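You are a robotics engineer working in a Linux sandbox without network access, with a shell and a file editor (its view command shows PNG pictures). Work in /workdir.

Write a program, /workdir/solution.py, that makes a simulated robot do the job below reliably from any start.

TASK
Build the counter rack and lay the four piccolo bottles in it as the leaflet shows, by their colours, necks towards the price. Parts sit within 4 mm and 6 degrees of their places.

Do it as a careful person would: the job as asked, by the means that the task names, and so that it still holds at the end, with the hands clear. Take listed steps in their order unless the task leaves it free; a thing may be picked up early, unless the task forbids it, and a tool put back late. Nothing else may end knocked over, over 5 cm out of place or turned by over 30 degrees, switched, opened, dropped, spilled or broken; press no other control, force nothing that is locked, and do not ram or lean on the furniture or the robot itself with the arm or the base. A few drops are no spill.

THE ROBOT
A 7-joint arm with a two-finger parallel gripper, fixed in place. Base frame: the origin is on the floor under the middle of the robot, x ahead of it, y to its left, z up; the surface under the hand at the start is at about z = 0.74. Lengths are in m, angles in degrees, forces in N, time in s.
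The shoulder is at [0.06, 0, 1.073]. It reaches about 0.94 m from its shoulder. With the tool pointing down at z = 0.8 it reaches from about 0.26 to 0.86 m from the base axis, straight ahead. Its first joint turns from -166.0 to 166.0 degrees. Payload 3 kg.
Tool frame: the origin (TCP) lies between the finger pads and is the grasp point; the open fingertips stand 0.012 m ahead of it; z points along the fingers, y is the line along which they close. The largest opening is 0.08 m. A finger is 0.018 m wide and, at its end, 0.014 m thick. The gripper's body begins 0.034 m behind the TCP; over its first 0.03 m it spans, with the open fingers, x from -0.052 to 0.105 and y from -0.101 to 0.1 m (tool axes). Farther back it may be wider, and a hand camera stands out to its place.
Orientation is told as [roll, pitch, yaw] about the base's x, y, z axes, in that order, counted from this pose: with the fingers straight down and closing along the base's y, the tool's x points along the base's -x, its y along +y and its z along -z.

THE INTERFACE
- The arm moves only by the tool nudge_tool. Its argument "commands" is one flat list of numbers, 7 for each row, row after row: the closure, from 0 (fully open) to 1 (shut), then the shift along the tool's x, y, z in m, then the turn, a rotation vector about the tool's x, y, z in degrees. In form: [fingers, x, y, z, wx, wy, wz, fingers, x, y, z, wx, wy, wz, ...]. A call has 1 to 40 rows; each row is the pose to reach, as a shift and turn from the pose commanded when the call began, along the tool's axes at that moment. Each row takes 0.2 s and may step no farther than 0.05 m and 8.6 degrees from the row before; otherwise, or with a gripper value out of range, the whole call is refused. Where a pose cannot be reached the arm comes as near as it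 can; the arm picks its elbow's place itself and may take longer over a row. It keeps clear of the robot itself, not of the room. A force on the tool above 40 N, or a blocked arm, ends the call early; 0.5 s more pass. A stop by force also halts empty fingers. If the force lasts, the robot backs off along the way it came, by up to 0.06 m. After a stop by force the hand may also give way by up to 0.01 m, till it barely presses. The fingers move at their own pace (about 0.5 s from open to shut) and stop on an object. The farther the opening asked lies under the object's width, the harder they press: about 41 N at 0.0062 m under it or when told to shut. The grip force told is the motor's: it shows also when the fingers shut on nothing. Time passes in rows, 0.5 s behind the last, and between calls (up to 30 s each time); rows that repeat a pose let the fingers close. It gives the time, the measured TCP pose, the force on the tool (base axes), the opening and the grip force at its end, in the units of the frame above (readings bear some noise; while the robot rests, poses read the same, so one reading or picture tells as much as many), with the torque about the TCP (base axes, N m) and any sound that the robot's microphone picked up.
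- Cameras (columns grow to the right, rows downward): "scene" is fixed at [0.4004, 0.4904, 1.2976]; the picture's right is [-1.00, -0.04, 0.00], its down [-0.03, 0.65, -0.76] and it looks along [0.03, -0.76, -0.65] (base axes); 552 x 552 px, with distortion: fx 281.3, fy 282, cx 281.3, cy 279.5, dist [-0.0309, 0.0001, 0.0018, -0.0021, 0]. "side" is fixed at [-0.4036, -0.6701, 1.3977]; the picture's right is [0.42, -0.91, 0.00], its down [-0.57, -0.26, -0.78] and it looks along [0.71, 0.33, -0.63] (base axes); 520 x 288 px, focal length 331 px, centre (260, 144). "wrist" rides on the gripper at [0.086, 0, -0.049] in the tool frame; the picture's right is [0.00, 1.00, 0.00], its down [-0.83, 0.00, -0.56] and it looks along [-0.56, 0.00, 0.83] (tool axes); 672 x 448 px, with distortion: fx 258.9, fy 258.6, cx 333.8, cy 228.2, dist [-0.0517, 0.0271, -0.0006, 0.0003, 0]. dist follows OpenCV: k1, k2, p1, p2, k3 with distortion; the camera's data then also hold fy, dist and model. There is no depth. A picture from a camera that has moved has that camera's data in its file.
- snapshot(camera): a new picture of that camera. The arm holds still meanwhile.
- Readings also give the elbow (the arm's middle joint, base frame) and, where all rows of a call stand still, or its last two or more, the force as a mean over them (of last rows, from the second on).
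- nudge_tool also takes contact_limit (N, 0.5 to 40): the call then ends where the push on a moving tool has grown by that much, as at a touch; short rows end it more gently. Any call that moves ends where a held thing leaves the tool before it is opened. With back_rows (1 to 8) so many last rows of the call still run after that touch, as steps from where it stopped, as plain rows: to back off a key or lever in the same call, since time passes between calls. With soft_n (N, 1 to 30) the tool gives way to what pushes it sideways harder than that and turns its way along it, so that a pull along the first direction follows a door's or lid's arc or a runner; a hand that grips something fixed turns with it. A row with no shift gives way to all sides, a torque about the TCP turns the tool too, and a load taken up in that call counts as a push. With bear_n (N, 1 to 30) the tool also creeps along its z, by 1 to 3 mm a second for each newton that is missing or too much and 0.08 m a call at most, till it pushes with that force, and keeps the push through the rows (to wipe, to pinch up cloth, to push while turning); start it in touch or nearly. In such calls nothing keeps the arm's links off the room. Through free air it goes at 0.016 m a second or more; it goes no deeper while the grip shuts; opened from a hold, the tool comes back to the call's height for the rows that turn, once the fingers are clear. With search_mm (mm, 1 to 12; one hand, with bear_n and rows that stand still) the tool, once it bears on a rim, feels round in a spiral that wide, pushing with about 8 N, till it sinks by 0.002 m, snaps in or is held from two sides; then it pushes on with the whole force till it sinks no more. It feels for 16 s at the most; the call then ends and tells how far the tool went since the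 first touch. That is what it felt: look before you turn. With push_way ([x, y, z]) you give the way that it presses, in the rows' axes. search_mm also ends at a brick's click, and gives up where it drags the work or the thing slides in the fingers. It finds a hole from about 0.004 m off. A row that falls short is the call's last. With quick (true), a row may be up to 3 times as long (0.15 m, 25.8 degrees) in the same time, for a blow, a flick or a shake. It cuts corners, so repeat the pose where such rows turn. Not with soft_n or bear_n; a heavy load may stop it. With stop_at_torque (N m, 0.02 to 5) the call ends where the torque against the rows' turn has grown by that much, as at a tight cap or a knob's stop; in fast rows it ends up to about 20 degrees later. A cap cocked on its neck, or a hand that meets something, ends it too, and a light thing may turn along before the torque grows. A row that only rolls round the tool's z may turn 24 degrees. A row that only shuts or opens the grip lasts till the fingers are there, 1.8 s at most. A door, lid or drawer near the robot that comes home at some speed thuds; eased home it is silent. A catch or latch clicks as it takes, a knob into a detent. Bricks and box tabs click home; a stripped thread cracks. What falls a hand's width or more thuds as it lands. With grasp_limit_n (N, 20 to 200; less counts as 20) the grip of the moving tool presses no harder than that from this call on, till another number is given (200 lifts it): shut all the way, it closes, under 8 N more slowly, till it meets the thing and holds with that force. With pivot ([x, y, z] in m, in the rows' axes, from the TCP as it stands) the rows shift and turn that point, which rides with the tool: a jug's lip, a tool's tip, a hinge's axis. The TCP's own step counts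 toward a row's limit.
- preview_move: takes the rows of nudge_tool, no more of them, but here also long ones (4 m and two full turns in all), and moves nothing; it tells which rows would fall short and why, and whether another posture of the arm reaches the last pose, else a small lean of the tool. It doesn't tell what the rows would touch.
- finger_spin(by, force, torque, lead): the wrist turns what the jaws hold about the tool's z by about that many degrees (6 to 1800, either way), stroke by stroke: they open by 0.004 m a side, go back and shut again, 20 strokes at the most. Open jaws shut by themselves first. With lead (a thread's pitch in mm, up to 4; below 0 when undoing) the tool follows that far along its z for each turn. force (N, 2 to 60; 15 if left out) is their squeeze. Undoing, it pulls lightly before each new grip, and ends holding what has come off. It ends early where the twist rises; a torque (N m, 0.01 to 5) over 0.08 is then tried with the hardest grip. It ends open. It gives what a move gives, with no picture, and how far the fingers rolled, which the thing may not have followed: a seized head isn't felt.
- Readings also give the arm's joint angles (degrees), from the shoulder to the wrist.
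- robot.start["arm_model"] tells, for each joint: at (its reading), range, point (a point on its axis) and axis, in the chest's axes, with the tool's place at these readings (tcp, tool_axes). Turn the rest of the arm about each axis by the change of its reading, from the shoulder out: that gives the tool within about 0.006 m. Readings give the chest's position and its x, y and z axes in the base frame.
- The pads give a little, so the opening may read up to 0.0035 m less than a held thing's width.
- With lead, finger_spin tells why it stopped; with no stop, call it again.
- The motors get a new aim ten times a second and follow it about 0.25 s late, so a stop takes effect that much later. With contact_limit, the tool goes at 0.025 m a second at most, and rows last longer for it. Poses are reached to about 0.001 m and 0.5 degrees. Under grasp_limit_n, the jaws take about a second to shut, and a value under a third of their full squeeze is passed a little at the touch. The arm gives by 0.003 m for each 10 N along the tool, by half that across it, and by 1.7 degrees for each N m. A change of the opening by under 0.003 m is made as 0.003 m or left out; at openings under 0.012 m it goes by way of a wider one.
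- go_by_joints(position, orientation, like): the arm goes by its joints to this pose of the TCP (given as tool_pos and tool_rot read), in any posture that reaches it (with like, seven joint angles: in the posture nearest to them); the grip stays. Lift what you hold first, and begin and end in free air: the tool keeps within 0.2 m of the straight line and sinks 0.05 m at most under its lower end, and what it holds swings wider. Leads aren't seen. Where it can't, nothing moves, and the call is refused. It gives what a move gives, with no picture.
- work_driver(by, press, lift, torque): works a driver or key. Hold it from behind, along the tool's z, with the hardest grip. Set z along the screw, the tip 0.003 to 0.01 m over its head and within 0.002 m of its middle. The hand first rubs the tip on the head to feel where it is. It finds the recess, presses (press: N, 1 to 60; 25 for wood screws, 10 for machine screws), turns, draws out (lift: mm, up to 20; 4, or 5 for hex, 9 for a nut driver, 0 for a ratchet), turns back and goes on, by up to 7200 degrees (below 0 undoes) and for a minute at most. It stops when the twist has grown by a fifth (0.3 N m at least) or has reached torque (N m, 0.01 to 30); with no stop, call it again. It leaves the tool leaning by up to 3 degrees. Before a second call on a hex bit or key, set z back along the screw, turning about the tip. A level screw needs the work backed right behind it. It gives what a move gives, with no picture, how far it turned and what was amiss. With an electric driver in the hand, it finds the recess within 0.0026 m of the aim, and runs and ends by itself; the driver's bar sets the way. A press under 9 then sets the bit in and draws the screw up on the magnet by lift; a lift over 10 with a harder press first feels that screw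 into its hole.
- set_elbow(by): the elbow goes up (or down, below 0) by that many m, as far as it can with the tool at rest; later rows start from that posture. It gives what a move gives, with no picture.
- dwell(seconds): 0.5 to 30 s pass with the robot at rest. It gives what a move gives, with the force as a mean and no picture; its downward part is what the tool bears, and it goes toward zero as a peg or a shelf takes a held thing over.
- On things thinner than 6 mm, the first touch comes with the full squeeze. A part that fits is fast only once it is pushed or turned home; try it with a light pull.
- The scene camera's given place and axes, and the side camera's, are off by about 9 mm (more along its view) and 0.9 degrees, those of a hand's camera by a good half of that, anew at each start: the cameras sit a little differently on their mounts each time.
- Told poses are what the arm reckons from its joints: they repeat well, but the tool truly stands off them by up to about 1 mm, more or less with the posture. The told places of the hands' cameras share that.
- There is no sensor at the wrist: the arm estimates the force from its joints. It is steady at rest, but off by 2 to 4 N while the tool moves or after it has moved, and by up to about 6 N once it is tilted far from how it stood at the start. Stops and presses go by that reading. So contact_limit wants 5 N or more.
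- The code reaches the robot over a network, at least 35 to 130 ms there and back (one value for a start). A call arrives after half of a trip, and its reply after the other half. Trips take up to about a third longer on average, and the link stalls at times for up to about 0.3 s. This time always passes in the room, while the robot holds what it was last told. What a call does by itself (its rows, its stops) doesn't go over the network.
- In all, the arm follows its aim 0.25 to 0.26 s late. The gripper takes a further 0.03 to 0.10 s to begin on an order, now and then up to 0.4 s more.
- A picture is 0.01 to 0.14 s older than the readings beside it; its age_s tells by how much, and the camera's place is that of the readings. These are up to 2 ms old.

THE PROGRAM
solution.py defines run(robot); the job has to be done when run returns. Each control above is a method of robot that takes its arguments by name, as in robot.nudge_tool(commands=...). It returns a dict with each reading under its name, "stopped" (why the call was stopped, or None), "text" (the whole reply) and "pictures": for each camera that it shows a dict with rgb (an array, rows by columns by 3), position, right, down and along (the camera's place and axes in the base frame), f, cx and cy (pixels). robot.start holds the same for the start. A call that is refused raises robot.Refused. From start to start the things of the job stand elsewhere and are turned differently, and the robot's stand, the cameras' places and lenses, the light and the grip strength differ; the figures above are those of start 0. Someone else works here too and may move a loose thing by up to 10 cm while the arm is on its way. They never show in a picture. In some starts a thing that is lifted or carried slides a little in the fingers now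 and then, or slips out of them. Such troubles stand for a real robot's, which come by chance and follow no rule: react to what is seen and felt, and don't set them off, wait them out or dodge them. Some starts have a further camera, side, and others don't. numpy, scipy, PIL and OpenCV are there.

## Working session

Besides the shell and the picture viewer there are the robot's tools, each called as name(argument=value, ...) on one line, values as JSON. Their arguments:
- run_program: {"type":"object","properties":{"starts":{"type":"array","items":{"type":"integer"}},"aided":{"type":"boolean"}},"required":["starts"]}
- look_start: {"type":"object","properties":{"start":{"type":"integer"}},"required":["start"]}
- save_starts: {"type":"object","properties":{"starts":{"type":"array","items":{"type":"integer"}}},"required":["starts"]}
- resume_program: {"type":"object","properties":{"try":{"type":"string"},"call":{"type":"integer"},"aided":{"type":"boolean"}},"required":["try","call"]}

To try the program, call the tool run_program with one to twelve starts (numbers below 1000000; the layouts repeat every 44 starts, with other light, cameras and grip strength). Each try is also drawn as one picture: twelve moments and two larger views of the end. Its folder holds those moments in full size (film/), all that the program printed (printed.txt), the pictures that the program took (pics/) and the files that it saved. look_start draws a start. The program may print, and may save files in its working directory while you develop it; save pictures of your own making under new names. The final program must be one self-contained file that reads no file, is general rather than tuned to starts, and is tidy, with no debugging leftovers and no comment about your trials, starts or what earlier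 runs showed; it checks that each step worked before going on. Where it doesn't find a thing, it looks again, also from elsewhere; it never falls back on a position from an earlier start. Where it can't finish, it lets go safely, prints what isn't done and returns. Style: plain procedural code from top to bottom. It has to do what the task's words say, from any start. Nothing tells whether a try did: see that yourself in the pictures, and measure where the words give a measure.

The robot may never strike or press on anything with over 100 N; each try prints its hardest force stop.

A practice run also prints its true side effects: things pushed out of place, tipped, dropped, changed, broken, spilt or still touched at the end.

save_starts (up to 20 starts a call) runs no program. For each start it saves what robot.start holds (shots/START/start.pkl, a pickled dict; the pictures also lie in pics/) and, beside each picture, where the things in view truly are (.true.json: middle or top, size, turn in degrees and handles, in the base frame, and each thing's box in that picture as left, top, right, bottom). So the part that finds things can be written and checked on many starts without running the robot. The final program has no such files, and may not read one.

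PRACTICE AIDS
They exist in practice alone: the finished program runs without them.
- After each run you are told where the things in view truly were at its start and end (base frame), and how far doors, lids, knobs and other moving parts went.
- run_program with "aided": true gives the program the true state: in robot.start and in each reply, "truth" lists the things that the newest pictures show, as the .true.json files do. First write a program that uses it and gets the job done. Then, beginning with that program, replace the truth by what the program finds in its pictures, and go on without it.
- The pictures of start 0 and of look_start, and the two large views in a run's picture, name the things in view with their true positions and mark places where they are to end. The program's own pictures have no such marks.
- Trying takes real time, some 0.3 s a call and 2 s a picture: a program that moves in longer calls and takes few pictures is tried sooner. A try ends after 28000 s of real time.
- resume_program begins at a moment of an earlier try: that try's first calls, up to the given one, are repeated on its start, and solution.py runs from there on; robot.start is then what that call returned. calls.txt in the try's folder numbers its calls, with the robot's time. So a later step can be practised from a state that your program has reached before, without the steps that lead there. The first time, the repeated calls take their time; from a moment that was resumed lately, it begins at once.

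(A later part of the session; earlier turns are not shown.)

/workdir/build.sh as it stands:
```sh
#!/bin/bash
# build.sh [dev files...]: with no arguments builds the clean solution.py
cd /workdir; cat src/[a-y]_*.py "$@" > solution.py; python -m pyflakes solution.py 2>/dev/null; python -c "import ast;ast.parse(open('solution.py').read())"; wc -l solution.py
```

```bash
cd /workdir; cat src/f_work.py; cat tmp/devhook.py tmp/postdrop.py tmp/restore.py tmp/mkrestore.py
```

```text
# ---------------------------------------------------------------- taking and seating parts

def holding():
    if state.held and state.reading["grip_width"] < 0.005:
        state.held = None
    return state.held is not None


def measure_hold(view):
    """Updates where the held part sits in the hand, and tells whether the picture bears that out."""
    kind, pose = state.held.kind, view.hand @ state.held.pose
    doubt = (0.003, 0.0015, 0.003, 0.7, 2.5, 0.7)
    sagged = [shifted(pose, -UP * sag) for sag in np.arange(0, 0.035 if kind == "post" else 0.01, 0.006)]
    found = best_fit([view], kind, sagged, doubt, axes=view.hand)
    if merit(found) < -0.2:
        swung = [stepped(view.hand, (along, 0, sag, 0, turn, 0)) @ state.held.pose
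                 for along in (0, -0.012, 0.012) for sag in (0, 0.012) for turn in (0, -10, 10, -20, 20, -32, 32)]
        found = max(found, best_fit([view], kind, swung, doubt, axes=view.hand), key=merit)
    if merit(found) > -0.28:
        state.held.pose = np.linalg.inv(view.hand) @ found.pose
    return merit(found) > -0.28


def approach(plan):
    """Brings the hand before a part, following it by eye; returns the grasp, or None if the part is not there."""
    part = plan.part
    for _ in range(4):
        before = backed(squared(part) @ np.linalg.inv(plan.in_hand), 0.075)
        if is_at(before, 0.03, 15):
            arrived = move(before, contact_limit=14)
        else:
            arrived = travel(before, lowest=1.05, contact_limit=14) if state.setbacks or merit(part) < 0 else travel(before)
        if not arrived:
            state.failed.append(backed(before, -0.075))
            return None
        view = look()
        found = locate(view, part)
        twin = {"low rail": "tall rail", "tall rail": "low rail"}.get(part.kind)
        mistaken = twin and fit([view], twin, found.pose, FINE, screens_for(part)).support > found.support
        if mistaken or shows_other_colour(view, found) or merit(found) < -0.12 - 0.1 * part.stray:
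            state.refuted.append(part)
            forget(part)
            return None
        settled = agrees(part.kind, part.pose, found.pose, 0.008, 4)
        if merit(found) > -0.12:
            part.pose = found.pose
        if settled:
            return squared(part) @ np.linalg.inv(plan.in_hand)
    return None


def pick(plan):
    """Takes a part and lifts it clear; tells whether it is in the hand."""
    part, grasp = plan.part, approach(plan)
    if grasp is None:
        return False
    set_fingers(plan.opening)
    if move(backed(grasp, 0.04), exact=True, contact_limit=14) or not state.reading["stopped"]:
        move(grasp, stride=0.005, contact_limit=12)
    there = is_at(grasp, 0.009, 2.5)
    if there:
        found = best_fit([look()], part.kind, [part.pose], FINE, screens_for(part))
        there = (part.stray or merit(found) > -0.28) and agrees(part.kind, part.pose, found.pose, 0.006, 6)
    if not there or abs(set_fingers(0) - plan.width) > 0.004:
        state.failed.append(grasp)
        let_go(plan.opening)
        return False
    forget(part)
    state.held = SimpleNamespace(kind=part.kind, pose=np.linalg.inv(state.hand) @ squared(part), home=squared(part),
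                                 release=plan.width + SLACK[family(part.kind)][0])
    move(shifted(state.hand, UP * 0.035), stride=0.01)
    if holding():
        measure_hold(look())
    return holding()


def let_go(opening):
    set_fingers(opening)
    state.held = None
    move(backed(state.hand, 0.075), stride=0.02)
    set_fingers(OPEN)


def line_up(number):
    """Brings the held part just over its place; returns the pose of the hand that will seat it, or None."""
    kind, slot = STEPS[number]
    underside = apply(state.rack.pose @ slot, MODELS[kind].points)[:, 2].min()
    high = max(points_of([state.rack])[:, 2].max() - underside, 0.03) + 0.015
    rack, options, gap = state.rack.pose, seatings(number, state.held.pose), high
    for _ in range(10):
        if not options:
            return None
        above = shifted(rack @ options[0][1] @ np.linalg.inv(state.held.pose), UP * gap)
        arrived = travel(above) if gap == high else move(above, exact=True, stride=0.02)
        if not holding():
            return None
        if not arrived:
            options = options[1:] + options[:1]
            continue
        view = look()
        measure_hold(view)
        rack = locate_rack(view)
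        if rack is None:
            if not find_rack_again() or not holding():
                return None
            rack, options, gap = state.rack.pose, seatings(number, state.held.pose), high
            continue
        seat = rack @ options[0][1] @ np.linalg.inv(state.held.pose)
        if gap < high and is_at(shifted(seat, UP * gap), 0.003, 1.5):
            move(shifted(seat, UP * 0.017), exact=True)
            return seat
        gap = 0.022 if is_at(shifted(seat, UP * gap), 0.012, 6) else gap
    return None


def lower_into(seat):
    """Lowers the held part; if it catches, pushes lightly, then feels for the holes.  Tells whether it went down."""
    move(shifted(seat, -UP * 0.002), stride=0.003, contact_limit=10)
    for search in {}, {"search_mm": 3}:
        if holding() and state.hand[2, 3] - seat[2, 3] > 0.004 and family(state.held.kind) != "bottle":
            way = [float(value) for value in -state.hand[2, :3]]
            note(state.robot.nudge_tool(commands=rows_for([state.hand] * 10), bear_n=12, push_way=way, **search))
    return state.hand[2, 3] - seat[2, 3] < 0.004


def put_back():
    """Sets the held part down at its home, as a rule where it was taken from, or else on the spot."""
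    home, opening = state.held.home @ np.linalg.inv(state.held.pose), state.held.release
    if travel(shifted(home, UP * 0.03), exact=True) and holding():
        lower_into(home)
    let_go(opening)


def park(plan):
    """Lays the held post in a notch of a loose rail, if that is still where it was."""
    if travel(shifted(plan.rail.pose @ plan.seat @ np.linalg.inv(state.held.pose), UP * 0.04)) and holding():
        found = locate(look(), plan.rail)
        if merit(found) > -0.15:
            plan.rail.pose = found.pose
            state.held.home = plan.part.pose = found.pose @ plan.seat
    if holding():
        put_back()
        state.loose.append(plan.part)


def place(number):
    """Seats the held part, and tells whether it then sits as it should."""
    for _ in range(4):
        seat = line_up(number)
        if seat is None:
            break
        if lower_into(seat) and holding():
            let_go(state.held.release)
            return check_place(number, [look()])
        if not holding():
            break
        move(shifted(state.hand, UP * 0.03), stride=0.01)
    if holding():
        put_back()
    return False


def draw_clear(bottles):
    """Draws one of the bottles by its neck away from what it lies against; tells whether there was a way to try."""
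    plan = min((option for bottle in bottles for option in drags(bottle)), key=lambda option: option.cost, default=None)
    grasp = approach(plan) if plan else None
    if grasp is None:
        return plan is not None
    set_fingers(0.035)
    if move(grasp, stride=0.005, contact_limit=12) and abs(set_fingers(0) - 0.026) < 0.004:
        raised = shifted(state.hand, 0.008 * UP)
        move(raised, stride=0.004)
        move(shifted(raised, plan.shift), stride=0.005, contact_limit=12)
        plan.part.pose = shifted(plan.part.pose, state.hand[:3, 3] - raised[:3, 3])
        move(shifted(state.hand, -0.008 * UP), stride=0.002, contact_limit=8)
    let_go(0.035)
    return True


def roll_over(rail):
    """Tips a fallen rail about its edge, and tells whether there was a way to try.

    When it is half way over, the grip eases and the rear finger carries it on to its next side.
    """
    plan = next(iter(tippings(rail)), None)
    grasp = approach(plan) if plan else None
    if grasp is None:
        return plan is not None
    set_fingers(plan.width + 0.014)
    move(backed(grasp, 0.03), exact=True, contact_limit=14)
    move(grasp, stride=0.004, contact_limit=10)
    if is_at(grasp, 0.004, 2) and abs(set_fingers(0) - plan.width) < 0.007:
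        arc = [shifted(tipped(state.hand, apply(state.hand, plan.pivot), plan.way, plan.turn * share),
                       0.001 * UP - plan.way * plan.back * share) for share in np.linspace(0, 1, 12)]
        note(state.robot.nudge_tool(commands=rows_for(arc), contact_limit=15))
        state.opening = state.reading["grip_width"] + 0.006
        push = [shifted(state.hand, (plan.way + 0.2 * UP) * distance) for distance in np.linspace(0.003, 0.024, 8)]
        note(state.robot.nudge_tool(commands=rows_for(push)))
    else:
        set_fingers(plan.width + 0.014)
    move(shifted(state.hand, UP * 0.06), stride=0.01)
    forget(rail)
    return True


def find_everything():
    """Finds the plinth and the loose parts, and tells whether the work can begin."""
    bearings = sorted((45, 0, -45), key=lambda bearing: abs(bearing - azimuth(state.hand[:3, 3]))) + [-22, 22, 70, -70]
    if not any(find_rack(bearings) and calibrate_on_rack() for _ in range(3)):
        return False
    survey()
    posts = [part for part in state.loose if part.kind == "post"]
    state.holders = np.concatenate([state.holders] + [HOLDER + [*post.pose[:2, 3], TABLE] for post in posts])
    return True


def rearrange(parts):
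    """Tries to bring a part that cannot be taken into a better position; tells whether there was a way to try."""
    fallen = [part for part in parts if family(part.kind) == "rail" and part.pose[2, 2] < 0.8]
    return any(map(roll_over, fallen)) or draw_clear([part for part in parts if family(part.kind) == "bottle"])


def best_plan(parts, numbers, brush):
    options = plans(parts, numbers, brush)
    options += [option for part in parts if part.kind == "post" for option in parkings(part, brush)]
    return min(options, key=lambda option: option.cost, default=None)


def build():
    """Works through the steps; after a setback it takes stock again and goes on from what it sees."""
    while state.setbacks < 32 and (next_steps() or inspect_rack() and next_steps()):
        numbers = next_steps()
        parts = [part for part in state.loose if part.kind == STEPS[numbers[0]][0]]
        plan = best_plan(parts, numbers, 0.001)
        if not plan and not rearrange(parts):
            plan = best_plan(parts, numbers, 0.005)
        if plan and pick(plan):
            if plan.number is None:
                park(plan)
            elif place(plan.number):
                continue
        state.setbacks += 1 if plan else 4
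        spot = state.hand[:3, 3]
        rise_to(0.95)
        set_fingers(OPEN)
        if np.linalg.norm((spot - state.rack.pose[:3, 3])[:2]) < 0.22 or not plan:
            inspect_rack()
        if next_steps():
            survey(spot, aside=(0, 8, -8)[state.setbacks % 3])


def run(robot):
    state.robot = robot
    state.opening = OPEN                # the opening that the fingers are told to keep
    state.mount = np.zeros(6)           # how far the hand camera is off its told place
    state.rack = None                   # the plinth with all that sits on it
    state.placed = {}                   # kind and pose on the plinth, by the number of the step
    state.held = None                   # the part in the hand, with its pose there
    state.loose = []                    # the parts that are still to be fitted
    state.holders = np.zeros((0, 3))    # points on the holders that the posts come in
    state.refuted = []                  # sightings that a closer look did not bear out
    state.failed = []                   # grasps that did not work
    state.setbacks = 0
    note(robot.start)
    state.lens = np.linalg.inv(state.hand) @ told_pose(robot.start["pictures"]["wrist"])
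    update_rack_model()

    try:
        rise_to(1.08)
        if find_everything():
            build()
        else:
            print("The plinth was not found.")
    except robot.Refused as refusal:
        print("A move was refused:", refusal)
        if holding():
            put_back()
    rise_to(1.05)
    for number, (kind, _) in enumerate(STEPS):
        if number not in state.placed:
            print(f"Not done: step {number + 1}, a {kind}.")


import pickle as _pickle, time as _time
_log=open('log.txt','w',buffering=1); _dev=SimpleNamespace(seen=[],n=0,truth=None,calls=0,depth=0)
np.set_printoptions(suppress=True,linewidth=250,precision=2)
def log(*a): print(' '*_dev.depth,*a,file=_log)
def _ps(p): return f"({' '.join(f'{x*1000:.1f}' for x in p[:3,3])} | {' '.join(f'{x:.1f}' for x in Rotation.from_matrix(p[:3,:3]).as_euler('xyz',degrees=True))})"
def _s(x):
    if isinstance(x,np.ndarray): return _ps(x) if x.shape==(4,4) else str(x)
    if isinstance(x,SimpleNamespace):
        if hasattr(x,'light'): return 'view'
        if not hasattr(x,'kind') and not hasattr(x,'number'): return 'opt'
        if hasattr(x,'number'): return f'plan {x.cost:.1f} #{x.number} o{x.opening} {_s(x.part)} inhand{_ps(x.in_hand)}'
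        return f"{x.kind}{_ps(x.pose)}"+(f' m{merit(x):+.2f}/{x.extent:.0f}' +'s'*getattr(x,'stray',0) if hasattr(x,'support') else '')
    if isinstance(x,(list,tuple)): return '['+', '.join(_s(y) for y in x[:3])+(f' ..{len(x)}]' if len(x)>3 else ']')
    return str(x)
class _Spy:
    def __init__(s,r): s.r=r; s.start=r.start; s.Refused=r.Refused
    def __getattr__(s,name):
        def call(**kw):
            _dev.calls+=1
            r=getattr(s.r,name)(**kw)
            if r.get('truth'): _dev.truth=r['truth']
            if name=='snapshot' and r.get('truth'): _watch(r['truth'])
            if name=='snapshot':
                _dev.n+=1
                d={'pictures':r['pictures'],'truth':r.get('truth'),'lens':state.lens,'mount':state.mount,'last':{k:v for k,v in state.reading.items() if k not in('pictures','arm_model')},
                   'state':{k:getattr(state,k,None) for k in('rack','held','placed','loose','refuted','failed','holders')}}
                _pickle.dump(d,open(f'{_dev.n:03d}.pkl','wb')); log(f'[{_dev.calls}] pic',_dev.n)
            elif name=='preview_move': log(f'[{_dev.calls}] preview',r['text'])
            else:
                extra=[l for l in r['text'].split('\n') if l.split(':')[0] not in r and not l.startswith('stops so')]
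                log(f'[{_dev.calls}] t',r['t'],len(kw.get('commands',[]))//7,{k:v for k,v in kw.items() if k!='commands'} or '',r['tool_pos'],r['tool_rot'],'F',r['wrist_force'],'w',r['grip_width'],'q',[round(q) for q in r['joint angles']],('STOP '+r['stopped']) if r['stopped'] else '',extra or '')
            return r
        return call
def _trace(name,enter=True,after=None):
    f=globals().get(name)
    if f is None: return
    def g(*a,**k):
        if enter: log('>',name,*[_s(x) for x in a])
        _dev.depth+=1; t=_time.process_time()
        try: r=f(*a,**k)
        finally: _dev.depth-=1
        log('<',name,_s(r),f'cpu{_time.process_time()-t:.1f}' if enter else '',after(a,r) if after else '')
        return r
    globals()[name]=g
def _hold(a,r): return _ps(state.held.pose)
for _n in ('find_rack','pick','place','put_back','park','lower_into','roll_over','draw_clear','inspect_rack','check_place'): _trace(_n)
_trace('calibrate_on_rack',after=lambda a,r:(state.mount*[1e3,1e3,1e3,1,1,1],_ps(state.rack.pose)))
_trace('survey',after=lambda a,r:''.join('\n      '+_s(x) for x in state.loose))
for _n in ('best_fit','best_plan','line_up'): _trace(_n,False)
_trace('measure_hold',False,_hold)
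_run=run
def run(robot):
    _dev.seen+=robot.start.get('truth') or []
    try: _run(_Spy(robot))
    finally:
        for n,(k,p) in sorted(state.placed.items()): log('placed',n,k,_ps(p))
        print('placed',len(state.placed),'pics',_dev.n,'cpu',round(_time.process_time()),_verdict())
def _verdict():
    T=_dev.truth or []; P=[t for t in T if 'plinth' in t['name']]
    if not P: return ''
    R=np.linalg.inv(make_pose(np.array(P[0]['centre'])-[0,0,.027],yaw=P[0]['yaw'])); out=[]
    for k,p in STEPS:
        c=p[:3,3]+UP*{'low rail':.013,'tall rail':.019}.get(k,0)
        out.append(min([np.linalg.norm(apply(R,t['centre'])-c) for t in T if family(k) in t['name']]+[.099]))
    return 'err '+' '.join(f'{e*1000:.0f}' for e in out)
def _watch(T):
    for t in T:
        if not any(k in t['name'] for k in('rack','cradle','piccolo','parts board','leaflet')): continue
        same=[o for o in _dev.seen if o['name']==t['name']]
        d=min([np.linalg.norm(np.subtract(o['centre'],t['centre'])) for o in same]+[9])
        if d>.003 and np.linalg.norm(state.hand[:3,3]-t['centre'])>(.045 if state.held else 0): log('TRUTH',t['name'],t['centre'],t['yaw'],t['tilt'],f'{d*1000:.0f}')
        if d>.003: _dev.seen.append(t)


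_rng=np.random.default_rng(int(_time.time()*1000)%100000); _drops=[0]; _pick=pick
def next_steps():
    numbers=[n for n in (2,3,4,5) if n not in state.placed]
    return sorted(numbers,key=lambda number: -np.hypot(*(state.rack.pose @ STEPS[number][1])[:2, 3]))
def pick(plan):
    fresh=plan.part.pose[2,3]>.79 and not any(np.linalg.norm(plan.part.pose[:2,3]-q)<.02 for q in _spots)
    spot=plan.part.pose[:2,3].copy(); ok=_pick(plan)
    if ok and fresh and _drops[0]<MAXDROPS:
        _drops[0]+=1; _spots.append(spot); up=_rng.uniform(0,.07)
        move(shifted(state.hand,level(_rng.uniform(0,360))*_rng.uniform(.003,.008)+UP*up))
        log('DROP',plan.number,round(up,3)); set_fingers(.03); state.held=None; state.setbacks=0
        return False
    return ok
_spots=[]; MAXDROPS=2
def _verdict():
    return f'drops {_drops[0]} setbacks {state.setbacks}'


_find=find_everything
def find_everything():
    import glob
    d=_pickle.loads(bytes.fromhex(RESTORE)); state.mount,state.lens=d['mount'],d['lens']
    for k,x in d['state'].items(): setattr(state,k,x)
    state.holders=state.holders if getattr(state,'holders',None) is not None else np.zeros((0,3)); state.failed=[]; state.refuted=[]; state.opening=min(state.reading['grip_width'],OPEN)
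    update_rack_model(); survey(); return True
_run2=run
def run(robot):
    robot.start.setdefault('pictures',{})['wrist']=robot.snapshot(camera='wrist')['pictures']['wrist']; _run2(robot)
import sys,pickle
d=pickle.load(open(sys.argv[1],'rb')); st=d['state']
for x in st['loose']+[st['rack']]:
    if hasattr(x,'matches'): del x.matches
st['refuted']=[]; st['failed']=[]
open('/workdir/tmp/rest_data.py','w').write('\nRESTORE="'+pickle.dumps({k:d[k] for k in('mount','lens','state')}).hex()+'"\n')
```

```bash
cd /workdir; export OMP_NUM_THREADS=1; python tmp/mkrestore.py runs/043_start147/050.pkl && ./build.sh tmp/devhook.py tmp/postdrop.py tmp/restore.py tmp/rest_data.py; grep -n "\[17[5-9]\]\|\[18[0-2]\]" runs/043_start147/log.txt | cut -c1-220; cat tmp/dg.sh
```

```text
1471 solution.py
508: [175] t 357.8 3  [0.6704, 0.1278, 1.0839] [0.0, 20.2, 10.8] F [-0.6, 0.3, -0.2] w 0.0799 q [12, 28, -1, 75, 1, 97, 1]  
510:  [176] t 361.2 14  [0.3354, 0.4621, 0.9889] [0.0, 12.1, 51.6] F [0.1, 0.4, 0.5] w 0.0799 q [38, 11, 22, 116, -2, 66, 9]  
511:  [177] pic 49
512:  [178] t 362.8 5  [0.4453, 0.3741, 0.9905] [0.1, 12.0, 51.6] F [-0.3, 0.6, -0.3] w 0.0799 q [29, 10, 16, 116, -4, 66, -4]  
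513:  [179] pic 50
533:  [180] t 365.5 4  [0.4449, 0.374, 1.0836] [0.1, 12.0, 51.6] F [-0.8, 0.9, 0.3] w 0.0799 q [29, 5, 16, 109, -3, 79, -6]  
534:  [181] t 368.1 10  [0.6893, 0.1316, 1.085] [0.0, 19.8, 10.8] F [-0.6, -0.2, 0.2] w 0.0799 q [11, 32, 1, 68, 0, 99, 1]  
535:  [182] pic 51
#!/bin/bash
# digest of a run with mishaps
for d in "$@"; do echo "== $d"; grep -E 'DROP|left the tool|> pick.*[0-9]s inhand|< (pick|place|lower_into|measure_hold) False|line_up None|roll_over|^      [a-z].*[0-9]s$|TRUTH.* (8[0-9]|9[0-9]|1[0-7][0-9]|[2-7][0-9]) [0-9]+$|best_plan None|> park|passed its limit|blocked|put_back|search_mm|find_rack' $d/log.txt | grep -v 'TRUTH piccolo.* 90 [0-9]*$' | sed -E 's/ q \[[^]]*\]//; s/ cpu[0-9.]+//; s/\] t .*STOP stopped in row [0-9]+:/]/; s/\] t .*search_mm.*/] search/' | cut -c1-125 | uniq | head -${N:-40}; done
```

resume_program(try="043_start147", call=178, aided=true)

```text
start 147: the program ran to its end; ended at 508 s after 72 calls; force stops 0; side effects: none; picture: runs/044_start147/film.png
truly, at the start (base frame, m): rack plinth middle [0.374, 0.396, 0.767], turned 125.0 degrees; rack post middle [0.614, 0.265, 0.798], turned -50.0 degrees; rack post middle [0.653, 0.219, 0.798], turned -50.0 degrees; rack post middle [0.692, 0.173, 0.798], turned -50.0 degrees; rack post middle [0.731, 0.128, 0.798], turned -50.0 degrees; low cradle rail middle [0.604, 0.138, 0.762], turned -50.0 degrees; tall cradle rail middle [0.535, 0.08, 0.768], turned -50.0 degrees; piccolo bottle middle [0.11, 0.574, 0.775], turned 53.0 degrees; piccolo bottle middle [0.066, 0.514, 0.775], turned 53.0 degrees; piccolo bottle middle [0.154, 0.633, 0.775], turned 53.0 degrees; piccolo bottle middle [0.198, 0.693, 0.775], turned 53.0 degrees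; parts board middle [0.596, 0.132, 0.754], turned -50.0 degrees
truly, at the end (base frame, m): rack plinth middle [0.375, 0.396, 0.767], turned 125.0 degrees; rack post middle [0.385, 0.281, 0.807], turned 161.0 degrees; rack post middle [0.27, 0.444, 0.807], turned 162.0 degrees; rack post middle [0.364, 0.51, 0.807], turned 0.0 degrees; rack post middle [0.478, 0.347, 0.807], turned -26.0 degrees; low cradle rail middle [0.603, 0.137, 0.762], turned -49.0 degrees; tall cradle rail middle [0.535, 0.08, 0.768], turned -50.0 degrees; piccolo bottle middle [0.11, 0.574, 0.775], turned 53.0 degrees; piccolo bottle middle [0.066, 0.514, 0.775], turned 53.0 degrees; piccolo bottle middle [0.154, 0.633, 0.775], turned 53.0 degrees; piccolo bottle middle [0.198, 0.693, 0.775], turned 53.0 degrees; leaflet middle [0.641, 0.579, 0.873], turned -34.0 degrees; parts board middle [0.596, 0.132, 0.754], turned -50.0 degrees
Not done: step 1, a green bottle.
Not done: step 2, a pink bottle.
Not done: step 7, a low rail.
Not done: step 8, a tall rail.
Not done: step 9, a pink bottle.
Not done: step 10, a green bottle.
placed 4 pics 16 cpu 18 drops 0 setbacks 1
```

```bash
cd /workdir; tmp/dg.sh runs/044_start147; grep -n "best_plan" runs/044_start147/log.txt | cut -c1-200; python tmp/mkrestore.py runs/043_start145/036.pkl && ./build.sh tmp/devhook.py tmp/postdrop.py tmp/restore.py tmp/rest_data.py
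```

```text
== runs/044_start147
      post(525.2 345.1 751.1 | 90.6 0.1 171.9) m+0.01/98s
 > pick plan 9.4 #None o0.076 post(525.2 345.1 751.1 | 90.6 0.1 171.9) m+0.01/98s inhand(-4.0 0.0 14.5 | -90.0 -12.0 180.0)
 > park plan 9.4 #None o0.076 post(525.4 346.3 750.5 | 90.6 0.1 172.4) m+0.01/98s inhand(-4.0 0.0 14.5 | -90.0 -12.0 180.0)
  > put_back
  < put_back None 
  TRUTH rack post [0.578, 0.166, 0.772] -49.0 90 35
      post(576.6 166.6 771.1 | 90.2 11.9 -48.9) m+0.08/47s
 > pick plan 13.3 #2 o0.036000000000000004 post(576.6 166.6 771.1 | 90.2 11.9 -48.9) m+0.08/47s inhand(-26.6 0.0 14.0 | -66.0
   [61] search
43: < best_plan plan 9.4 #None o0.076 post(525.2 345.1 751.1 | 90.6 0.1 171.9) m+0.01/98s inhand(-4.0 0.0 14.5 | -90.0 -12.0 180.0)  
97: < best_plan plan 13.3 #2 o0.036000000000000004 post(576.6 166.6 771.1 | 90.2 11.9 -48.9) m+0.08/47s inhand(-26.6 0.0 14.0 | -66.0 0.0 90.0)  
1471 solution.py
```

resume_program(try="043_start145", call=149, aided=true)

```text
start 145: the program ran to its end; ended at 421 s after 82 calls; force stops 0; side effects: none; picture: runs/045_start145/film.png
truly, at the start (base frame, m): rack plinth middle [0.369, 0.439, 0.767], turned 141.0 degrees; rack post middle [0.6, 0.342, 0.798], turned -48.0 degrees; rack post middle [0.64, 0.297, 0.798], turned -48.0 degrees; rack post middle [0.68, 0.253, 0.798], turned -48.0 degrees; rack post middle [0.72, 0.208, 0.798], turned -48.0 degrees; low cradle rail middle [0.593, 0.215, 0.762], turned -48.0 degrees; tall cradle rail middle [0.526, 0.155, 0.768], turned -48.0 degrees; piccolo bottle middle [0.141, 0.647, 0.775], turned 44.0 degrees; piccolo bottle middle [0.088, 0.596, 0.775], turned 44.0 degrees; piccolo bottle middle [0.195, 0.698, 0.775], turned 44.0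 degrees; piccolo bottle middle [0.248, 0.749, 0.775], turned 44.0 degrees; parts board middle [0.586, 0.208, 0.754], turned -48.0 degrees; leaflet middle [0.652, 0.595, 0.873], turned -48.0 degrees
truly, at the end (base frame, m): rack plinth middle [0.37, 0.44, 0.767], turned 141.0 degrees; rack post middle [0.256, 0.458, 0.807], turned 110.0 degrees; rack post middle [0.327, 0.546, 0.807], turned -9.0 degrees; rack post middle [0.483, 0.421, 0.807], turned -26.0 degrees; rack post middle [0.412, 0.333, 0.807], turned -29.0 degrees; low cradle rail middle [0.593, 0.216, 0.762], turned -48.0 degrees; tall cradle rail middle [0.527, 0.155, 0.768], turned -48.0 degrees; piccolo bottle middle [0.141, 0.647, 0.775], turned 44.0 degrees; piccolo bottle middle [0.088, 0.596, 0.775], turned 44.0 degrees; piccolo bottle middle [0.195, 0.698, 0.775], turned 44.0 degrees; piccolo bottle middle [0.248, 0.749, 0.775], turned 44.0 degrees; leaflet middle [0.665, 0.602, 0.873], turned -45.0 degrees; parts board middle [0.586, 0.209, 0.754], turned -48.0 degrees
Not done: step 1, a green bottle.
Not done: step 2, a pink bottle.
Not done: step 7, a low rail.
Not done: step 8, a tall rail.
Not done: step 9, a pink bottle.
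Not done: step 10, a green bottle.
placed 4 pics 16 cpu 9 drops 0 setbacks 2
```

```bash
cd /workdir; tmp/dg.sh runs/045_start145; grep -n "best_plan\|TRUTH leaf" runs/045_start145/log.txt | cut -c1-200; grep -n "TRUTH leaf" runs/043_start145/log.txt; python tmp/mkrestore.py runs/043_start150/050.pkl && ./build.sh tmp/devhook.py tmp/postdrop.py tmp/restore.py tmp/rest_data.py
```

```text
== runs/045_start145
      post(673.1 393.7 750.9 | 89.1 0.1 14.3) m+0.06/46s
 > pick plan 39.0 #None o0.026000000000000002 post(673.1 393.7 750.9 | 89.1 0.1 14.3) m+0.06/46s inhand(-41.1 0.0 3.6 | -90.0
 < pick False 
      post(673.0 393.5 750.8 | 89.9 0.1 14.7) m+0.05/46s
 > pick plan 39.7 #None o0.076 post(673.0 393.5 750.8 | 89.9 0.1 14.7) m+0.05/46s inhand(0.0 0.0 14.5 | -90.0 -12.0 180.0)
 > park plan 39.7 #None o0.076 post(672.9 394.6 751.3 | 89.8 0.0 14.7) m+0.05/46s inhand(0.0 0.0 14.5 | -90.0 -12.0 180.0)
  > put_back
  < put_back None 
  TRUTH rack post [0.568, 0.244, 0.772] 130.0 90 34
      post(567.7 243.2 771.8 | 90.4 12.1 -49.3) m+0.10/48s
 > pick plan 14.3 #3 o0.036000000000000004 post(567.7 243.2 771.8 | 90.4 12.1 -49.3) m+0.10/48s inhand(-27.0 0.0 13.2 | -66.0
   [71] search
17: < best_plan plan 39.0 #None o0.026000000000000002 post(673.1 393.7 750.9 | 89.1 0.1 14.3) m+0.06/46s inhand(-41.1 0.0 3.6 | -90.0 0.0 -90.0)  
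47: < best_plan plan 39.7 #None o0.076 post(673.0 393.5 750.8 | 89.9 0.1 14.7) m+0.05/46s inhand(0.0 0.0 14.5 | -90.0 -12.0 180.0)  
102: < best_plan plan 14.3 #3 o0.036000000000000004 post(567.7 243.2 771.8 | 90.4 12.1 -49.3) m+0.10/48s inhand(-27.0 0.0 13.2 | -66.0 0.0 90.0)  
332:  TRUTH leaflet [0.665, 0.602, 0.873] -45.0 0 15
358:  TRUTH leaflet [0.671, 0.607, 0.873] -44.0 0 8
391:  TRUTH leaflet [0.675, 0.61, 0.873] -43.0 0 5
456:  TRUTH leaflet [0.68, 0.613, 0.873] -42.0 0 6
513:  TRUTH leaflet [0.685, 0.617, 0.873] -41.0 0 6
1581:  TRUTH leaflet [0.688, 0.621, 0.873] -41.0 0 5
1688:  TRUTH leaflet [0.691, 0.624, 0.873] -41.0 0 4
1798:  TRUTH leaflet [0.696, 0.626, 0.873] -41.0 0 5
2016:  TRUTH leaflet [0.699, 0.629, 0.873] -41.0 0 4
1471 solution.py
```

resume_program(try="043_start150", call=179, aided=true)

```text
start 150: the program ran to its end; ended at 1806 s after 337 calls; force stops 1, the hardest at 40 N; side effects: none; picture: runs/046_start150/film.png
truly, at the start (base frame, m): rack plinth middle [0.498, 0.118, 0.767], turned 24.0 degrees; rack post middle [0.619, -0.086, 0.798], turned -83.0 degrees; rack post middle [0.627, -0.146, 0.798], turned -83.0 degrees; rack post middle [0.634, -0.205, 0.798], turned -83.0 degrees; rack post middle [0.642, -0.265, 0.798], turned -83.0 degrees; low cradle rail middle [0.541, -0.187, 0.762], turned -83.0 degrees; tall cradle rail middle [0.452, -0.198, 0.768], turned -83.0 degrees; piccolo bottle middle [0.483, 0.421, 0.775], turned 5.0 degrees; piccolo bottle middle [0.409, 0.414, 0.775], turned 5.0 degrees; piccolo bottle middle [0.556, 0.427, 0.775], turned 5.0 degrees; piccolo bottle middle [0.63, 0.434, 0.775], turned 5.0 degrees; parts board middle [0.518, 0.422, 0.747], turned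 -85.0 degrees; leaflet middle [0.84, 0.196, 0.873], turned -89.0 degrees
truly, at the end (base frame, m): rack plinth middle [0.499, 0.12, 0.767], turned 24.0 degrees; rack post middle [0.933, -0.073, 0.75], turned 5.0 degrees; rack post middle [0.43, 0.028, 0.807], turned 38.0 degrees; rack post middle [0.567, 0.212, 0.807], turned -55.0 degrees; rack post middle [0.612, 0.109, 0.807], turned -33.0 degrees; low cradle rail middle [0.541, -0.187, 0.762], turned -83.0 degrees; tall cradle rail middle [0.452, -0.198, 0.768], turned -83.0 degrees; piccolo bottle middle [0.483, 0.421, 0.775], turned 5.0 degrees; piccolo bottle middle [0.409, 0.414, 0.775], turned 5.0 degrees; piccolo bottle middle [0.556, 0.427, 0.775], turned 5.0 degrees; piccolo bottle middle [0.63, 0.434, 0.775], turned 5.0 degrees; parts board middle [0.518, 0.422, 0.747], turned -85.0 degrees; leaflet middle [0.896, 0.208, 0.873], turned -76.0 degrees
Not done: step 1, a green bottle.
Not done: step 2, a pink bottle.
Not done: step 3, a post.
Not done: step 7, a low rail.
Not done: step 8, a tall rail.
Not done: step 9, a pink bottle.
Not done: step 10, a green bottle.
placed 3 pics 106 cpu 807 drops 0 setbacks 33
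```

```bash
cd /workdir; N=70 tmp/dg.sh runs/046_start150; grep -n "TRUTH leaf" runs/046_start150/log.txt runs/043_start150/log.txt; sed -n 1,110p runs/046_start150/log.txt | grep -v best_fit | cut -c1-230
```

```text
== runs/046_start150
      post(889.4 -77.3 749.2 | 89.5 0.0 4.5) m-0.09/108s
 > pick plan 24.7 #None o0.076 post(889.4 -77.3 749.2 | 89.5 0.0 4.5) m-0.09/108s inhand(-0.0 0.0 14.5 | -90.0 -24.0 180.0)
 < pick False 
      post(889.2 -77.6 749.2 | 89.5 0.0 4.8) m-0.01/43s
 > pick plan 28.9 #None o0.076 post(889.2 -77.6 749.2 | 89.5 0.0 4.8) m-0.01/43s inhand(-0.0 0.0 14.5 | -90.0 -24.0 -180.0)
 < pick False 
      post(889.2 -77.4 749.3 | 89.5 0.0 4.7) m-0.05/43s
 > pick plan 31.8 #None o0.076 post(889.2 -77.4 749.3 | 89.5 0.0 4.7) m-0.05/43s inhand(-4.0 -0.0 14.5 | -90.0 -12.0 180.0)
 < pick False 
      post(889.1 -77.6 749.3 | 89.5 0.0 4.7) m-0.01/43s
 > pick plan 33.6 #None o0.076 post(889.1 -77.6 749.3 | 89.5 0.0 4.7) m-0.01/43s inhand(0.0 0.0 14.5 | -90.0 -24.0 180.0)
  [36] the force on the tool passed its limit at 40 N (the readings are from after the stop); the commanded pose is now the m
 < pick False 
      post(888.6 -77.2 750.2 | 89.3 0.1 4.2) m-0.02/41s
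 > pick plan 35.5 #None o0.076 post(888.6 -77.2 750.2 | 89.3 0.1 4.2) m-0.02/41s inhand(-4.0 0.0 14.5 | -90.0 -48.0 -0.0)
  TRUTH rack post [0.914, -0.075, 0.75] 5.0 90 25
 < pick False 
  TRUTH rack post [0.918, -0.075, 0.75] 5.0 90 4
 < pick False 
      post(846.2 26.1 784.4 | 92.4 -0.0 14.0) m-0.09/128s
 > pick plan 23.3 #None o0.076 post(846.2 26.1 784.4 | 92.4 -0.0 14.0) m-0.09/128s inhand(0.0 0.0 14.5 | -90.0 -12.0 180.0)
 < pick False 
      post(870.0 10.4 799.5 | -10.2 19.5 -1.9) m-0.08/115s
 > pick plan 6.9 #2 o0.036000000000000004 post(870.0 10.4 799.5 | -10.2 19.5 -1.9) m-0.08/115s inhand(9.8 0.0 13.9 | -145.9 8
 < pick False 
      post(913.7 -77.3 748.5 | 96.5 -0.4 12.2) m-0.09/93s
 > pick plan 32.3 #None o0.076 post(913.7 -77.3 748.5 | 96.5 -0.4 12.2) m-0.09/93s inhand(-3.6 -0.1 15.3 | -90.0 -24.0 180.0)
 < pick False 
  TRUTH rack post [0.933, -0.073, 0.75] 5.0 90 15
 < pick False 
      post(872.6 10.9 799.8 | -10.5 17.9 -1.9) m-0.09/102s
 > pick plan 7.1 #2 o0.036000000000000004 post(872.6 10.9 799.8 | -10.5 17.9 -1.9) m-0.09/102s inhand(9.8 -0.0 13.9 | -145.9 
 < pick False 
      post(872.5 10.8 799.0 | 0.0 1.3 0.0) m-0.09/99s
 > pick plan 4.0 #2 o0.036000000000000004 post(872.5 10.8 799.0 | 0.0 1.3 0.0) m-0.09/99s inhand(3.0 0.0 16.7 | 170.3 2.6 -75
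 < pick False 
      post(873.4 10.7 803.6 | -5.8 10.7 -0.7) m-0.08/98s
 > pick plan 5.6 #2 o0.036000000000000004 post(873.4 10.7 803.6 | -5.8 10.7 -0.7) m-0.08/98s inhand(5.8 0.0 16.0 | -160.6 5.1
 < pick False 
      post(849.7 133.9 773.2 | -179.8 35.6 171.4) m-0.10/117s
 > pick plan 3.4 #2 o0.036000000000000004 post(849.7 133.9 773.2 | -179.8 35.6 171.4) m-0.10/117s inhand(3.3 1.9 22.4 | 0.0 0
 < pick False 
      post(894.6 29.2 799.3 | 75.4 -1.9 1.9) m-0.09/144s
 > pick plan 13.8 #2 o0.036000000000000004 post(894.6 29.2 799.3 | 75.4 -1.9 1.9) m-0.09/144s inhand(-15.3 2.9 10.0 | -122.2 
 < pick False 
      post(572.1 205.6 779.9 | -0.8 7.4 -66.6) m-0.02/90s
 < best_plan None  
      post(572.1 205.6 779.9 | -0.8 7.4 -66.6) m-0.02/90s
 < best_plan None  
      post(572.1 205.6 779.9 | -0.8 7.4 -66.6) m-0.02/90s
 < best_plan None  
      post(572.1 205.6 779.9 | -0.8 7.4 -66.6) m-0.02/90s
 < best_plan None  
      post(572.1 205.6 779.9 | -0.8 7.4 -66.6) m-0.02/90s
runs/046_start150/log.txt:15:  TRUTH leaflet [0.84, 0.196, 0.873] -89.0 0 9000
runs/046_start150/log.txt:149:  TRUTH leaflet [0.848, 0.197, 0.873] -87.0 0 8
runs/046_start150/log.txt:194:  TRUTH leaflet [0.854, 0.197, 0.873] -86.0 0 6
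runs/046_start150/log.txt:224:  TRUTH leaflet [0.858, 0.198, 0.873] -85.0 0 4
runs/046_start150/log.txt:250:  TRUTH leaflet [0.885, 0.205, 0.873] -79.0 0 28
runs/046_start150/log.txt:572:  TRUTH leaflet [0.89, 0.206, 0.873] -77.0 0 5
runs/046_start150/log.txt:1677:  TRUTH leaflet [0.896, 0.208, 0.873] -76.0 0 6
 > survey
  [1] t 476.0 13  [0.4786, 0.4256, 1.0827] [-0.3, 20.1, 41.5] F [-0.1, -0.9, 0.7] w 0.08 q [27, 23, 22, 84, -6, 94, 8]  
  TRUTH parts board [0.518, 0.422, 0.747] -85.0 0 610
  [2] pic 1
  [3] t 480.8 17  [0.622, -0.1601, 1.0825] [0.4, 20.2, -14.1] F [1.7, 0.3, -0.5] w 0.08 q [-10, 19, -7, 88, 2, 93, -3]  
  [4] pic 2
  [5] t 484.0 9  [0.6244, 0.1503, 1.0834] [-0.2, 20.1, 13.3] F [1.1, -0.3, 0.7] w 0.08 q [9, 19, 7, 88, -2, 93, 3]  
  TRUTH leaflet [0.84, 0.196, 0.873] -89.0 0 9000
  [6] pic 3
  [7] t 516.2 8  [0.6974, -0.079, 1.0846] [0.0, 19.7, -6.5] F [0.7, 0.7, 1.4] w 0.08 q [-5, 32, -2, 69, 1, 99, -1]  
  [8] pic 4
  [9] t 532.5 14  [0.5841, 0.3876, 1.0843] [0.0, 20.2, 33.6] F [0.1, -1.5, 1.3] w 0.08 q [26, 36, 15, 64, -6, 102, 7]  
  [10] pic 5
```

View /workdir/runs/046_start150/film.png

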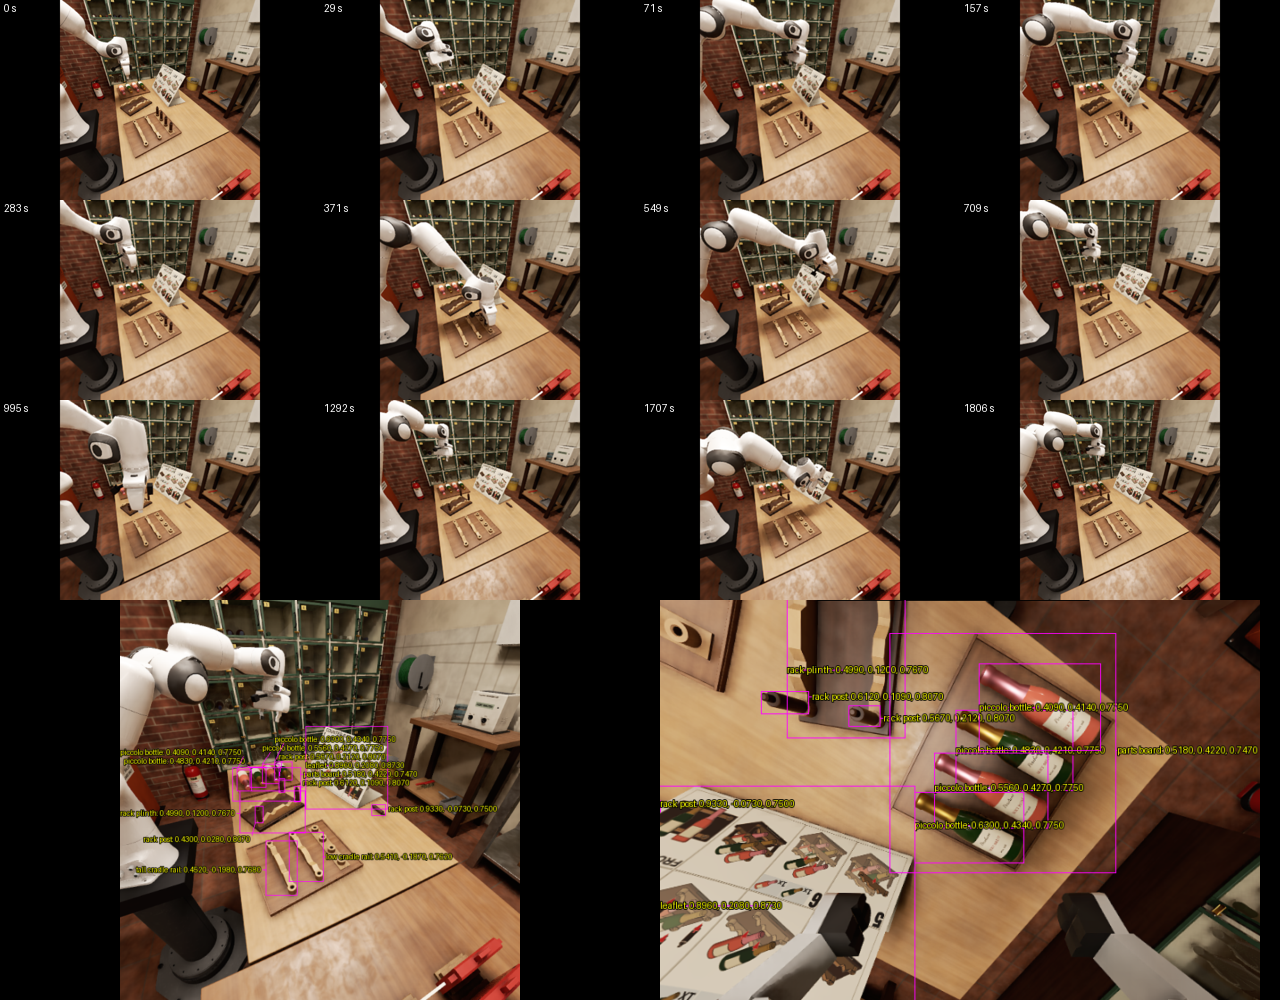

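```bash
cd /workdir; grep -n "> pick" runs/046_start150/log.txt | head -8 | cut -c1-60; awk '/> pick/{c++} c>=1&&c<=6' runs/046_start150/log.txt | awk '/> pick/{p=1} p{print} /< pick/{p=0}' | cut -c1-260
```

```text
140: > pick plan 24.7 #None o0.076 post(889.4 -77.3 749.2 | 
163: > pick plan 28.9 #None o0.076 post(889.2 -77.6 749.2 | 
185: > pick plan 31.8 #None o0.076 post(889.2 -77.4 749.3 | 
208: > pick plan 33.6 #None o0.076 post(889.1 -77.6 749.3 | 
238: > pick plan 35.5 #None o0.076 post(888.6 -77.2 750.2 | 
402: > pick plan 2.9 #2 o0.036000000000000004 post(544.6 -83
562: > pick plan 23.3 #None o0.076 post(846.2 26.1 784.4 | 9
730: > pick plan 6.9 #2 o0.036000000000000004 post(870.0 10.
 > pick plan 24.7 #None o0.076 post(889.4 -77.3 749.2 | 89.5 0.0 4.5) m-0.09/108s inhand(-0.0 0.0 14.5 | -90.0 -24.0 180.0)
  [11] t 549.2 15  [0.8521, -0.0805, 1.0495] [-0.6, -23.8, 4.5] F [-0.2, -0.3, -0.2] w 0.08 q [-8, 35, 2, 79, 4, 42, -13]  
  [12] t 557.9 7 {'contact_limit': 14} [0.8543, -0.0788, 0.862] [0.0, -24.3, 4.8] F [-0.6, 0.1, 0.8] w 0.08 q [-8, 50, 3, 82, 6, 24, -16] STOP stopped in row 6: the force on the tool changed by as much as was asked; the commanded pose now lies on the row's lin
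 < pick False cpu0.0 
 > pick plan 28.9 #None o0.076 post(889.2 -77.6 749.2 | 89.5 0.0 4.8) m-0.01/43s inhand(-0.0 0.0 14.5 | -90.0 -24.0 -180.0)
  [18] t 567.9 8  [0.8527, -0.0801, 1.0501] [-0.4, -24.2, 4.9] F [-0.6, 0.8, -0.7] w 0.08 q [-8, 35, 2, 79, 4, 42, -14]  
  [19] t 576.9 7 {'contact_limit': 14} [0.853, -0.0802, 0.8537] [-0.7, -24.1, 5.4] F [-0.8, -0.8, -0.5] w 0.08 q [-8, 51, 3, 82, 5, 23, -16] STOP stopped in row 6: the force on the tool changed by as much as was asked; the commanded pose now lies on the row's 
 < pick False cpu0.0 
 > pick plan 31.8 #None o0.076 post(889.2 -77.4 749.3 | 89.5 0.0 4.7) m-0.05/43s inhand(-4.0 -0.0 14.5 | -90.0 -12.0 180.0)
  [25] t 586.4 6  [0.8663, -0.0787, 1.0487] [-0.5, -11.9, 4.5] F [0.6, -0.2, 0.1] w 0.08 q [-6, 48, 1, 53, 1, 67, -11]  
  [26] t 594.1 7 {'contact_limit': 14} [0.867, -0.0782, 0.8801] [-0.3, -12.1, 5.1] F [-0.3, 0.4, 0.7] w 0.08 q [-7, 56, 1, 64, 1, 48, -12] STOP stopped in row 5: the force on the tool changed by as much as was asked; the commanded pose now lies on the row's li
 < pick False cpu0.0 
 > pick plan 33.6 #None o0.076 post(889.1 -77.6 749.3 | 89.5 0.0 4.7) m-0.01/43s inhand(0.0 0.0 14.5 | -90.0 -24.0 180.0)
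  [32] t 603.4 8  [0.853, -0.0794, 1.049] [-0.5, -23.7, 5.0] F [0.3, -0.4, -0.7] w 0.08 q [-8, 35, 2, 79, 4, 43, -14]  
  [33] t 612.9 7 {'contact_limit': 14} [0.8529, -0.0802, 0.834] [-0.3, -24.4, 5.3] F [-3.0, 0.6, 3.9] w 0.08 q [-9, 53, 4, 82, 5, 22, -17]  
  [34] pic 9
  < best_fit post(888.8 -76.7 750.2 | 89.3 0.1 4.2) m+0.05/113  
  [35] t 614.2 3  [0.8529, -0.0803, 0.8338] [-0.3, -24.5, 5.0] F [-3.4, 0.4, 4.7] w 0.076 q [-9, 53, 4, 82, 5, 21, -16]  
  [36] t 615.2 2 {'contact_limit': 14} [0.8564, -0.0784, 0.8277] [0.0, -24.2, 4.9] F [-0.2, 1.0, 0.0] w 0.076 q [-9, 54, 4, 80, 5, 22, -16] STOP stopped in row 1: the force on the tool passed its limit at 40 N (the readings are from after the stop); the comman
  [37] t 616.4 3  [0.8562, -0.0793, 0.8283] [-0.2, -24.3, 4.9] F [-0.3, 0.2, -0.4] w 0.076 q [-9, 54, 4, 80, 5, 22, -16]  
  [38] t 618.0 5  [0.825, -0.082, 0.8966] [-0.2, -24.3, 4.9] F [0.1, -0.8, -0.3] w 0.076 q [-10, 41, 4, 92, 5, 23, -17]  
  [39] t 619.3 3  [0.8251, -0.082, 0.8967] [-0.2, -24.3, 4.9] F [-0.1, -0.7, -0.5] w 0.08 q [-10, 41, 4, 92, 5, 23, -17]  
 < pick False cpu0.1 
 > pick plan 35.5 #None o0.076 post(888.6 -77.2 750.2 | 89.3 0.1 4.2) m-0.02/41s inhand(-4.0 0.0 14.5 | -90.0 -48.0 -0.0)
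  [45] t 631.8 22  [0.7999, -0.0781, 1.0552] [0.8, 42.3, 148.1] F [-1.6, -0.4, 0.3] w 0.08 q [-13, 23, 9, 101, -53, 26, -112]  
  [46] t 633.8 7  [0.8255, -0.0819, 1.0499] [1.0, 48.1, -174.9] F [-1.1, 0.2, 0.6] w 0.08 q [-42, 34, 37, 102, -41, 5, -164]  
  [47] t 644.0 7 {'contact_limit': 14} [0.8241, -0.0801, 0.8137] [0.9, 48.1, -175.0] F [-1.5, -0.5, 0.1] w 0.08 q [-12, 56, -1, 93, -41, -21, -152]  
  [48] pic 11
  < best_fit post(888.6 -77.1 749.8 | 89.2 0.1 5.2) m+0.08/111  
  [49] t 645.3 3  [0.8241, -0.0801, 0.8137] [0.9, 48.1, -175.0] F [-1.6, -0.6, 0.1] w 0.076 q [-12, 56, -1, 93, -41, -21, -152]  
  [50] t 647.5 2 {'contact_limit': 14} [0.8504, -0.0806, 0.7888] [0.9, 47.8, -174.1] F [-0.6, 0.9, -1.0] w 0.076 q [-17, 64, 5, 82, -45, -16, -154]  
  [51] t 648.5 2 {'contact_limit': 14} [0.8513, -0.0797, 0.7894] [1.0, 47.8, -174.1] F [-0.4, 0.4, -0.7] w 0.076 q [-17, 64, 5, 82, -45, -15, -154]  
  [52] t 649.4 2 {'contact_limit': 14} [0.8508, -0.0806, 0.7895] [1.4, 48.3, -173.8] F [0.1, 1.2, -1.2] w 0.076 q [-16, 64, 4, 82, -44, -16, -153]  
  [53] t 652.0 10 {'contact_limit': 12} [0.88, -0.0779, 0.7623] [1.0, 48.1, -174.2] F [-2.7, 0.0, 1.6] w 0.076 q [-20, 73, 12, 69, -47, -10, -158]  
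  TRUTH rack post [0.914, -0.075, 0.75] 5.0 90 25
  TRUTH leaflet [0.885, 0.205, 0.873] -79.0 0 28
  [54] pic 12
  < best_fit post(892.2 -75.7 749.7 | 89.2 0.1 4.8) m-0.28/135  
  [55] t 653.7 3  [0.8812, -0.0785, 0.762] [1.2, 47.9, -174.2] F [-0.8, 0.3, -0.4] w 0.0 q [-20, 73, 12, 69, -47, -9, -157]  
  [56] t 655.2 3  [0.8812, -0.0784, 0.762] [1.1, 47.9, -174.1] F [-1.0, 0.1, -0.3] w 0.076 q [-20, 73, 12, 69, -47, -9, -157]  
  [57] t 656.8 5  [0.8255, -0.0824, 0.8125] [1.1, 48.0, -174.2] F [-0.2, -0.3, -1.0] w 0.076 q [-13, 57, -1, 91, -45, -20, -150]  
  [58] t 658.0 3  [0.8255, -0.0824, 0.8125] [1.1, 47.9, -174.2] F [-0.3, -0.2, -0.9] w 0.08 q [-13, 57, -1, 91, -45, -20, -150]  
 < pick False cpu0.1 
 > pick plan 2.9 #2 o0.036000000000000004 post(544.6 -83.1 799.4 | 0.6 0.8 0.0) m-0.10/54 inhand(0.0 -0.0 17.0 | -180.0 0.0 -75.0)
  [73] t 733.2 6  [0.5451, -0.0836, 1.0494] [0.4, 0.8, 5.1] F [0.6, 0.0, -1.4] w 0.08 q [-14, -8, 4, 130, 1, 58, -15]  
  [74] t 740.3 5 {'contact_limit': 14} [0.5454, -0.0842, 0.8914] [0.8, 0.7, 5.6] F [1.6, -0.4, 0.6] w 0.08 q [-13, 8, 3, 138, 0, 34, -16]  
  [75] pic 18
  < best_fit post(547.0 -76.7 801.6 | 0.8 1.0 -0.0) m-0.32/111  
 < pick False cpu0.1 
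```

```bash
cd /workdir; grep -n "\[17[6-9]\]\|\[180\]" runs/041_start142/log.txt | cut -c1-150; python tmp/mkrestore.py runs/041_start142/045.pkl && ./build.sh tmp/devhook.py tmp/postdrop.py tmp/restore.py tmp/rest_data.py
```

```text
501:  [176] t 360.6 13  [0.6574, 0.4392, 1.0832] [1.5, 42.0, -39.7] F [-1.2, 3.5, -0.9] w 0.0797 q [26, 62, -6, 24, 45, 109, 73]  
502:  [177] t 361.6 12  [0.6559, 0.4378, 1.0832] [1.7, 42.1, -38.8] F [-0.3, 2.4, -1.3] w 0.0797 q [26, 62, -5, 24, 45, 109, 72]  
503:  [178] t 362.5 12  [0.6551, 0.437, 1.0834] [1.8, 41.6, -38.1] F [-0.6, 2.3, -1.8] w 0.0797 q [26, 62, -6, 24, 45, 109, 71]  
504:  [179] pic 45
518:  [180] t 365.7 10  [0.5881, 0.5345, 1.0496] [-0.3, -24.0, -49.1] F [-0.2, 1.6, -2.1] w 0.0797 q [70, 50, -34, 55, 1, 83, 94]  
1471 solution.py
```

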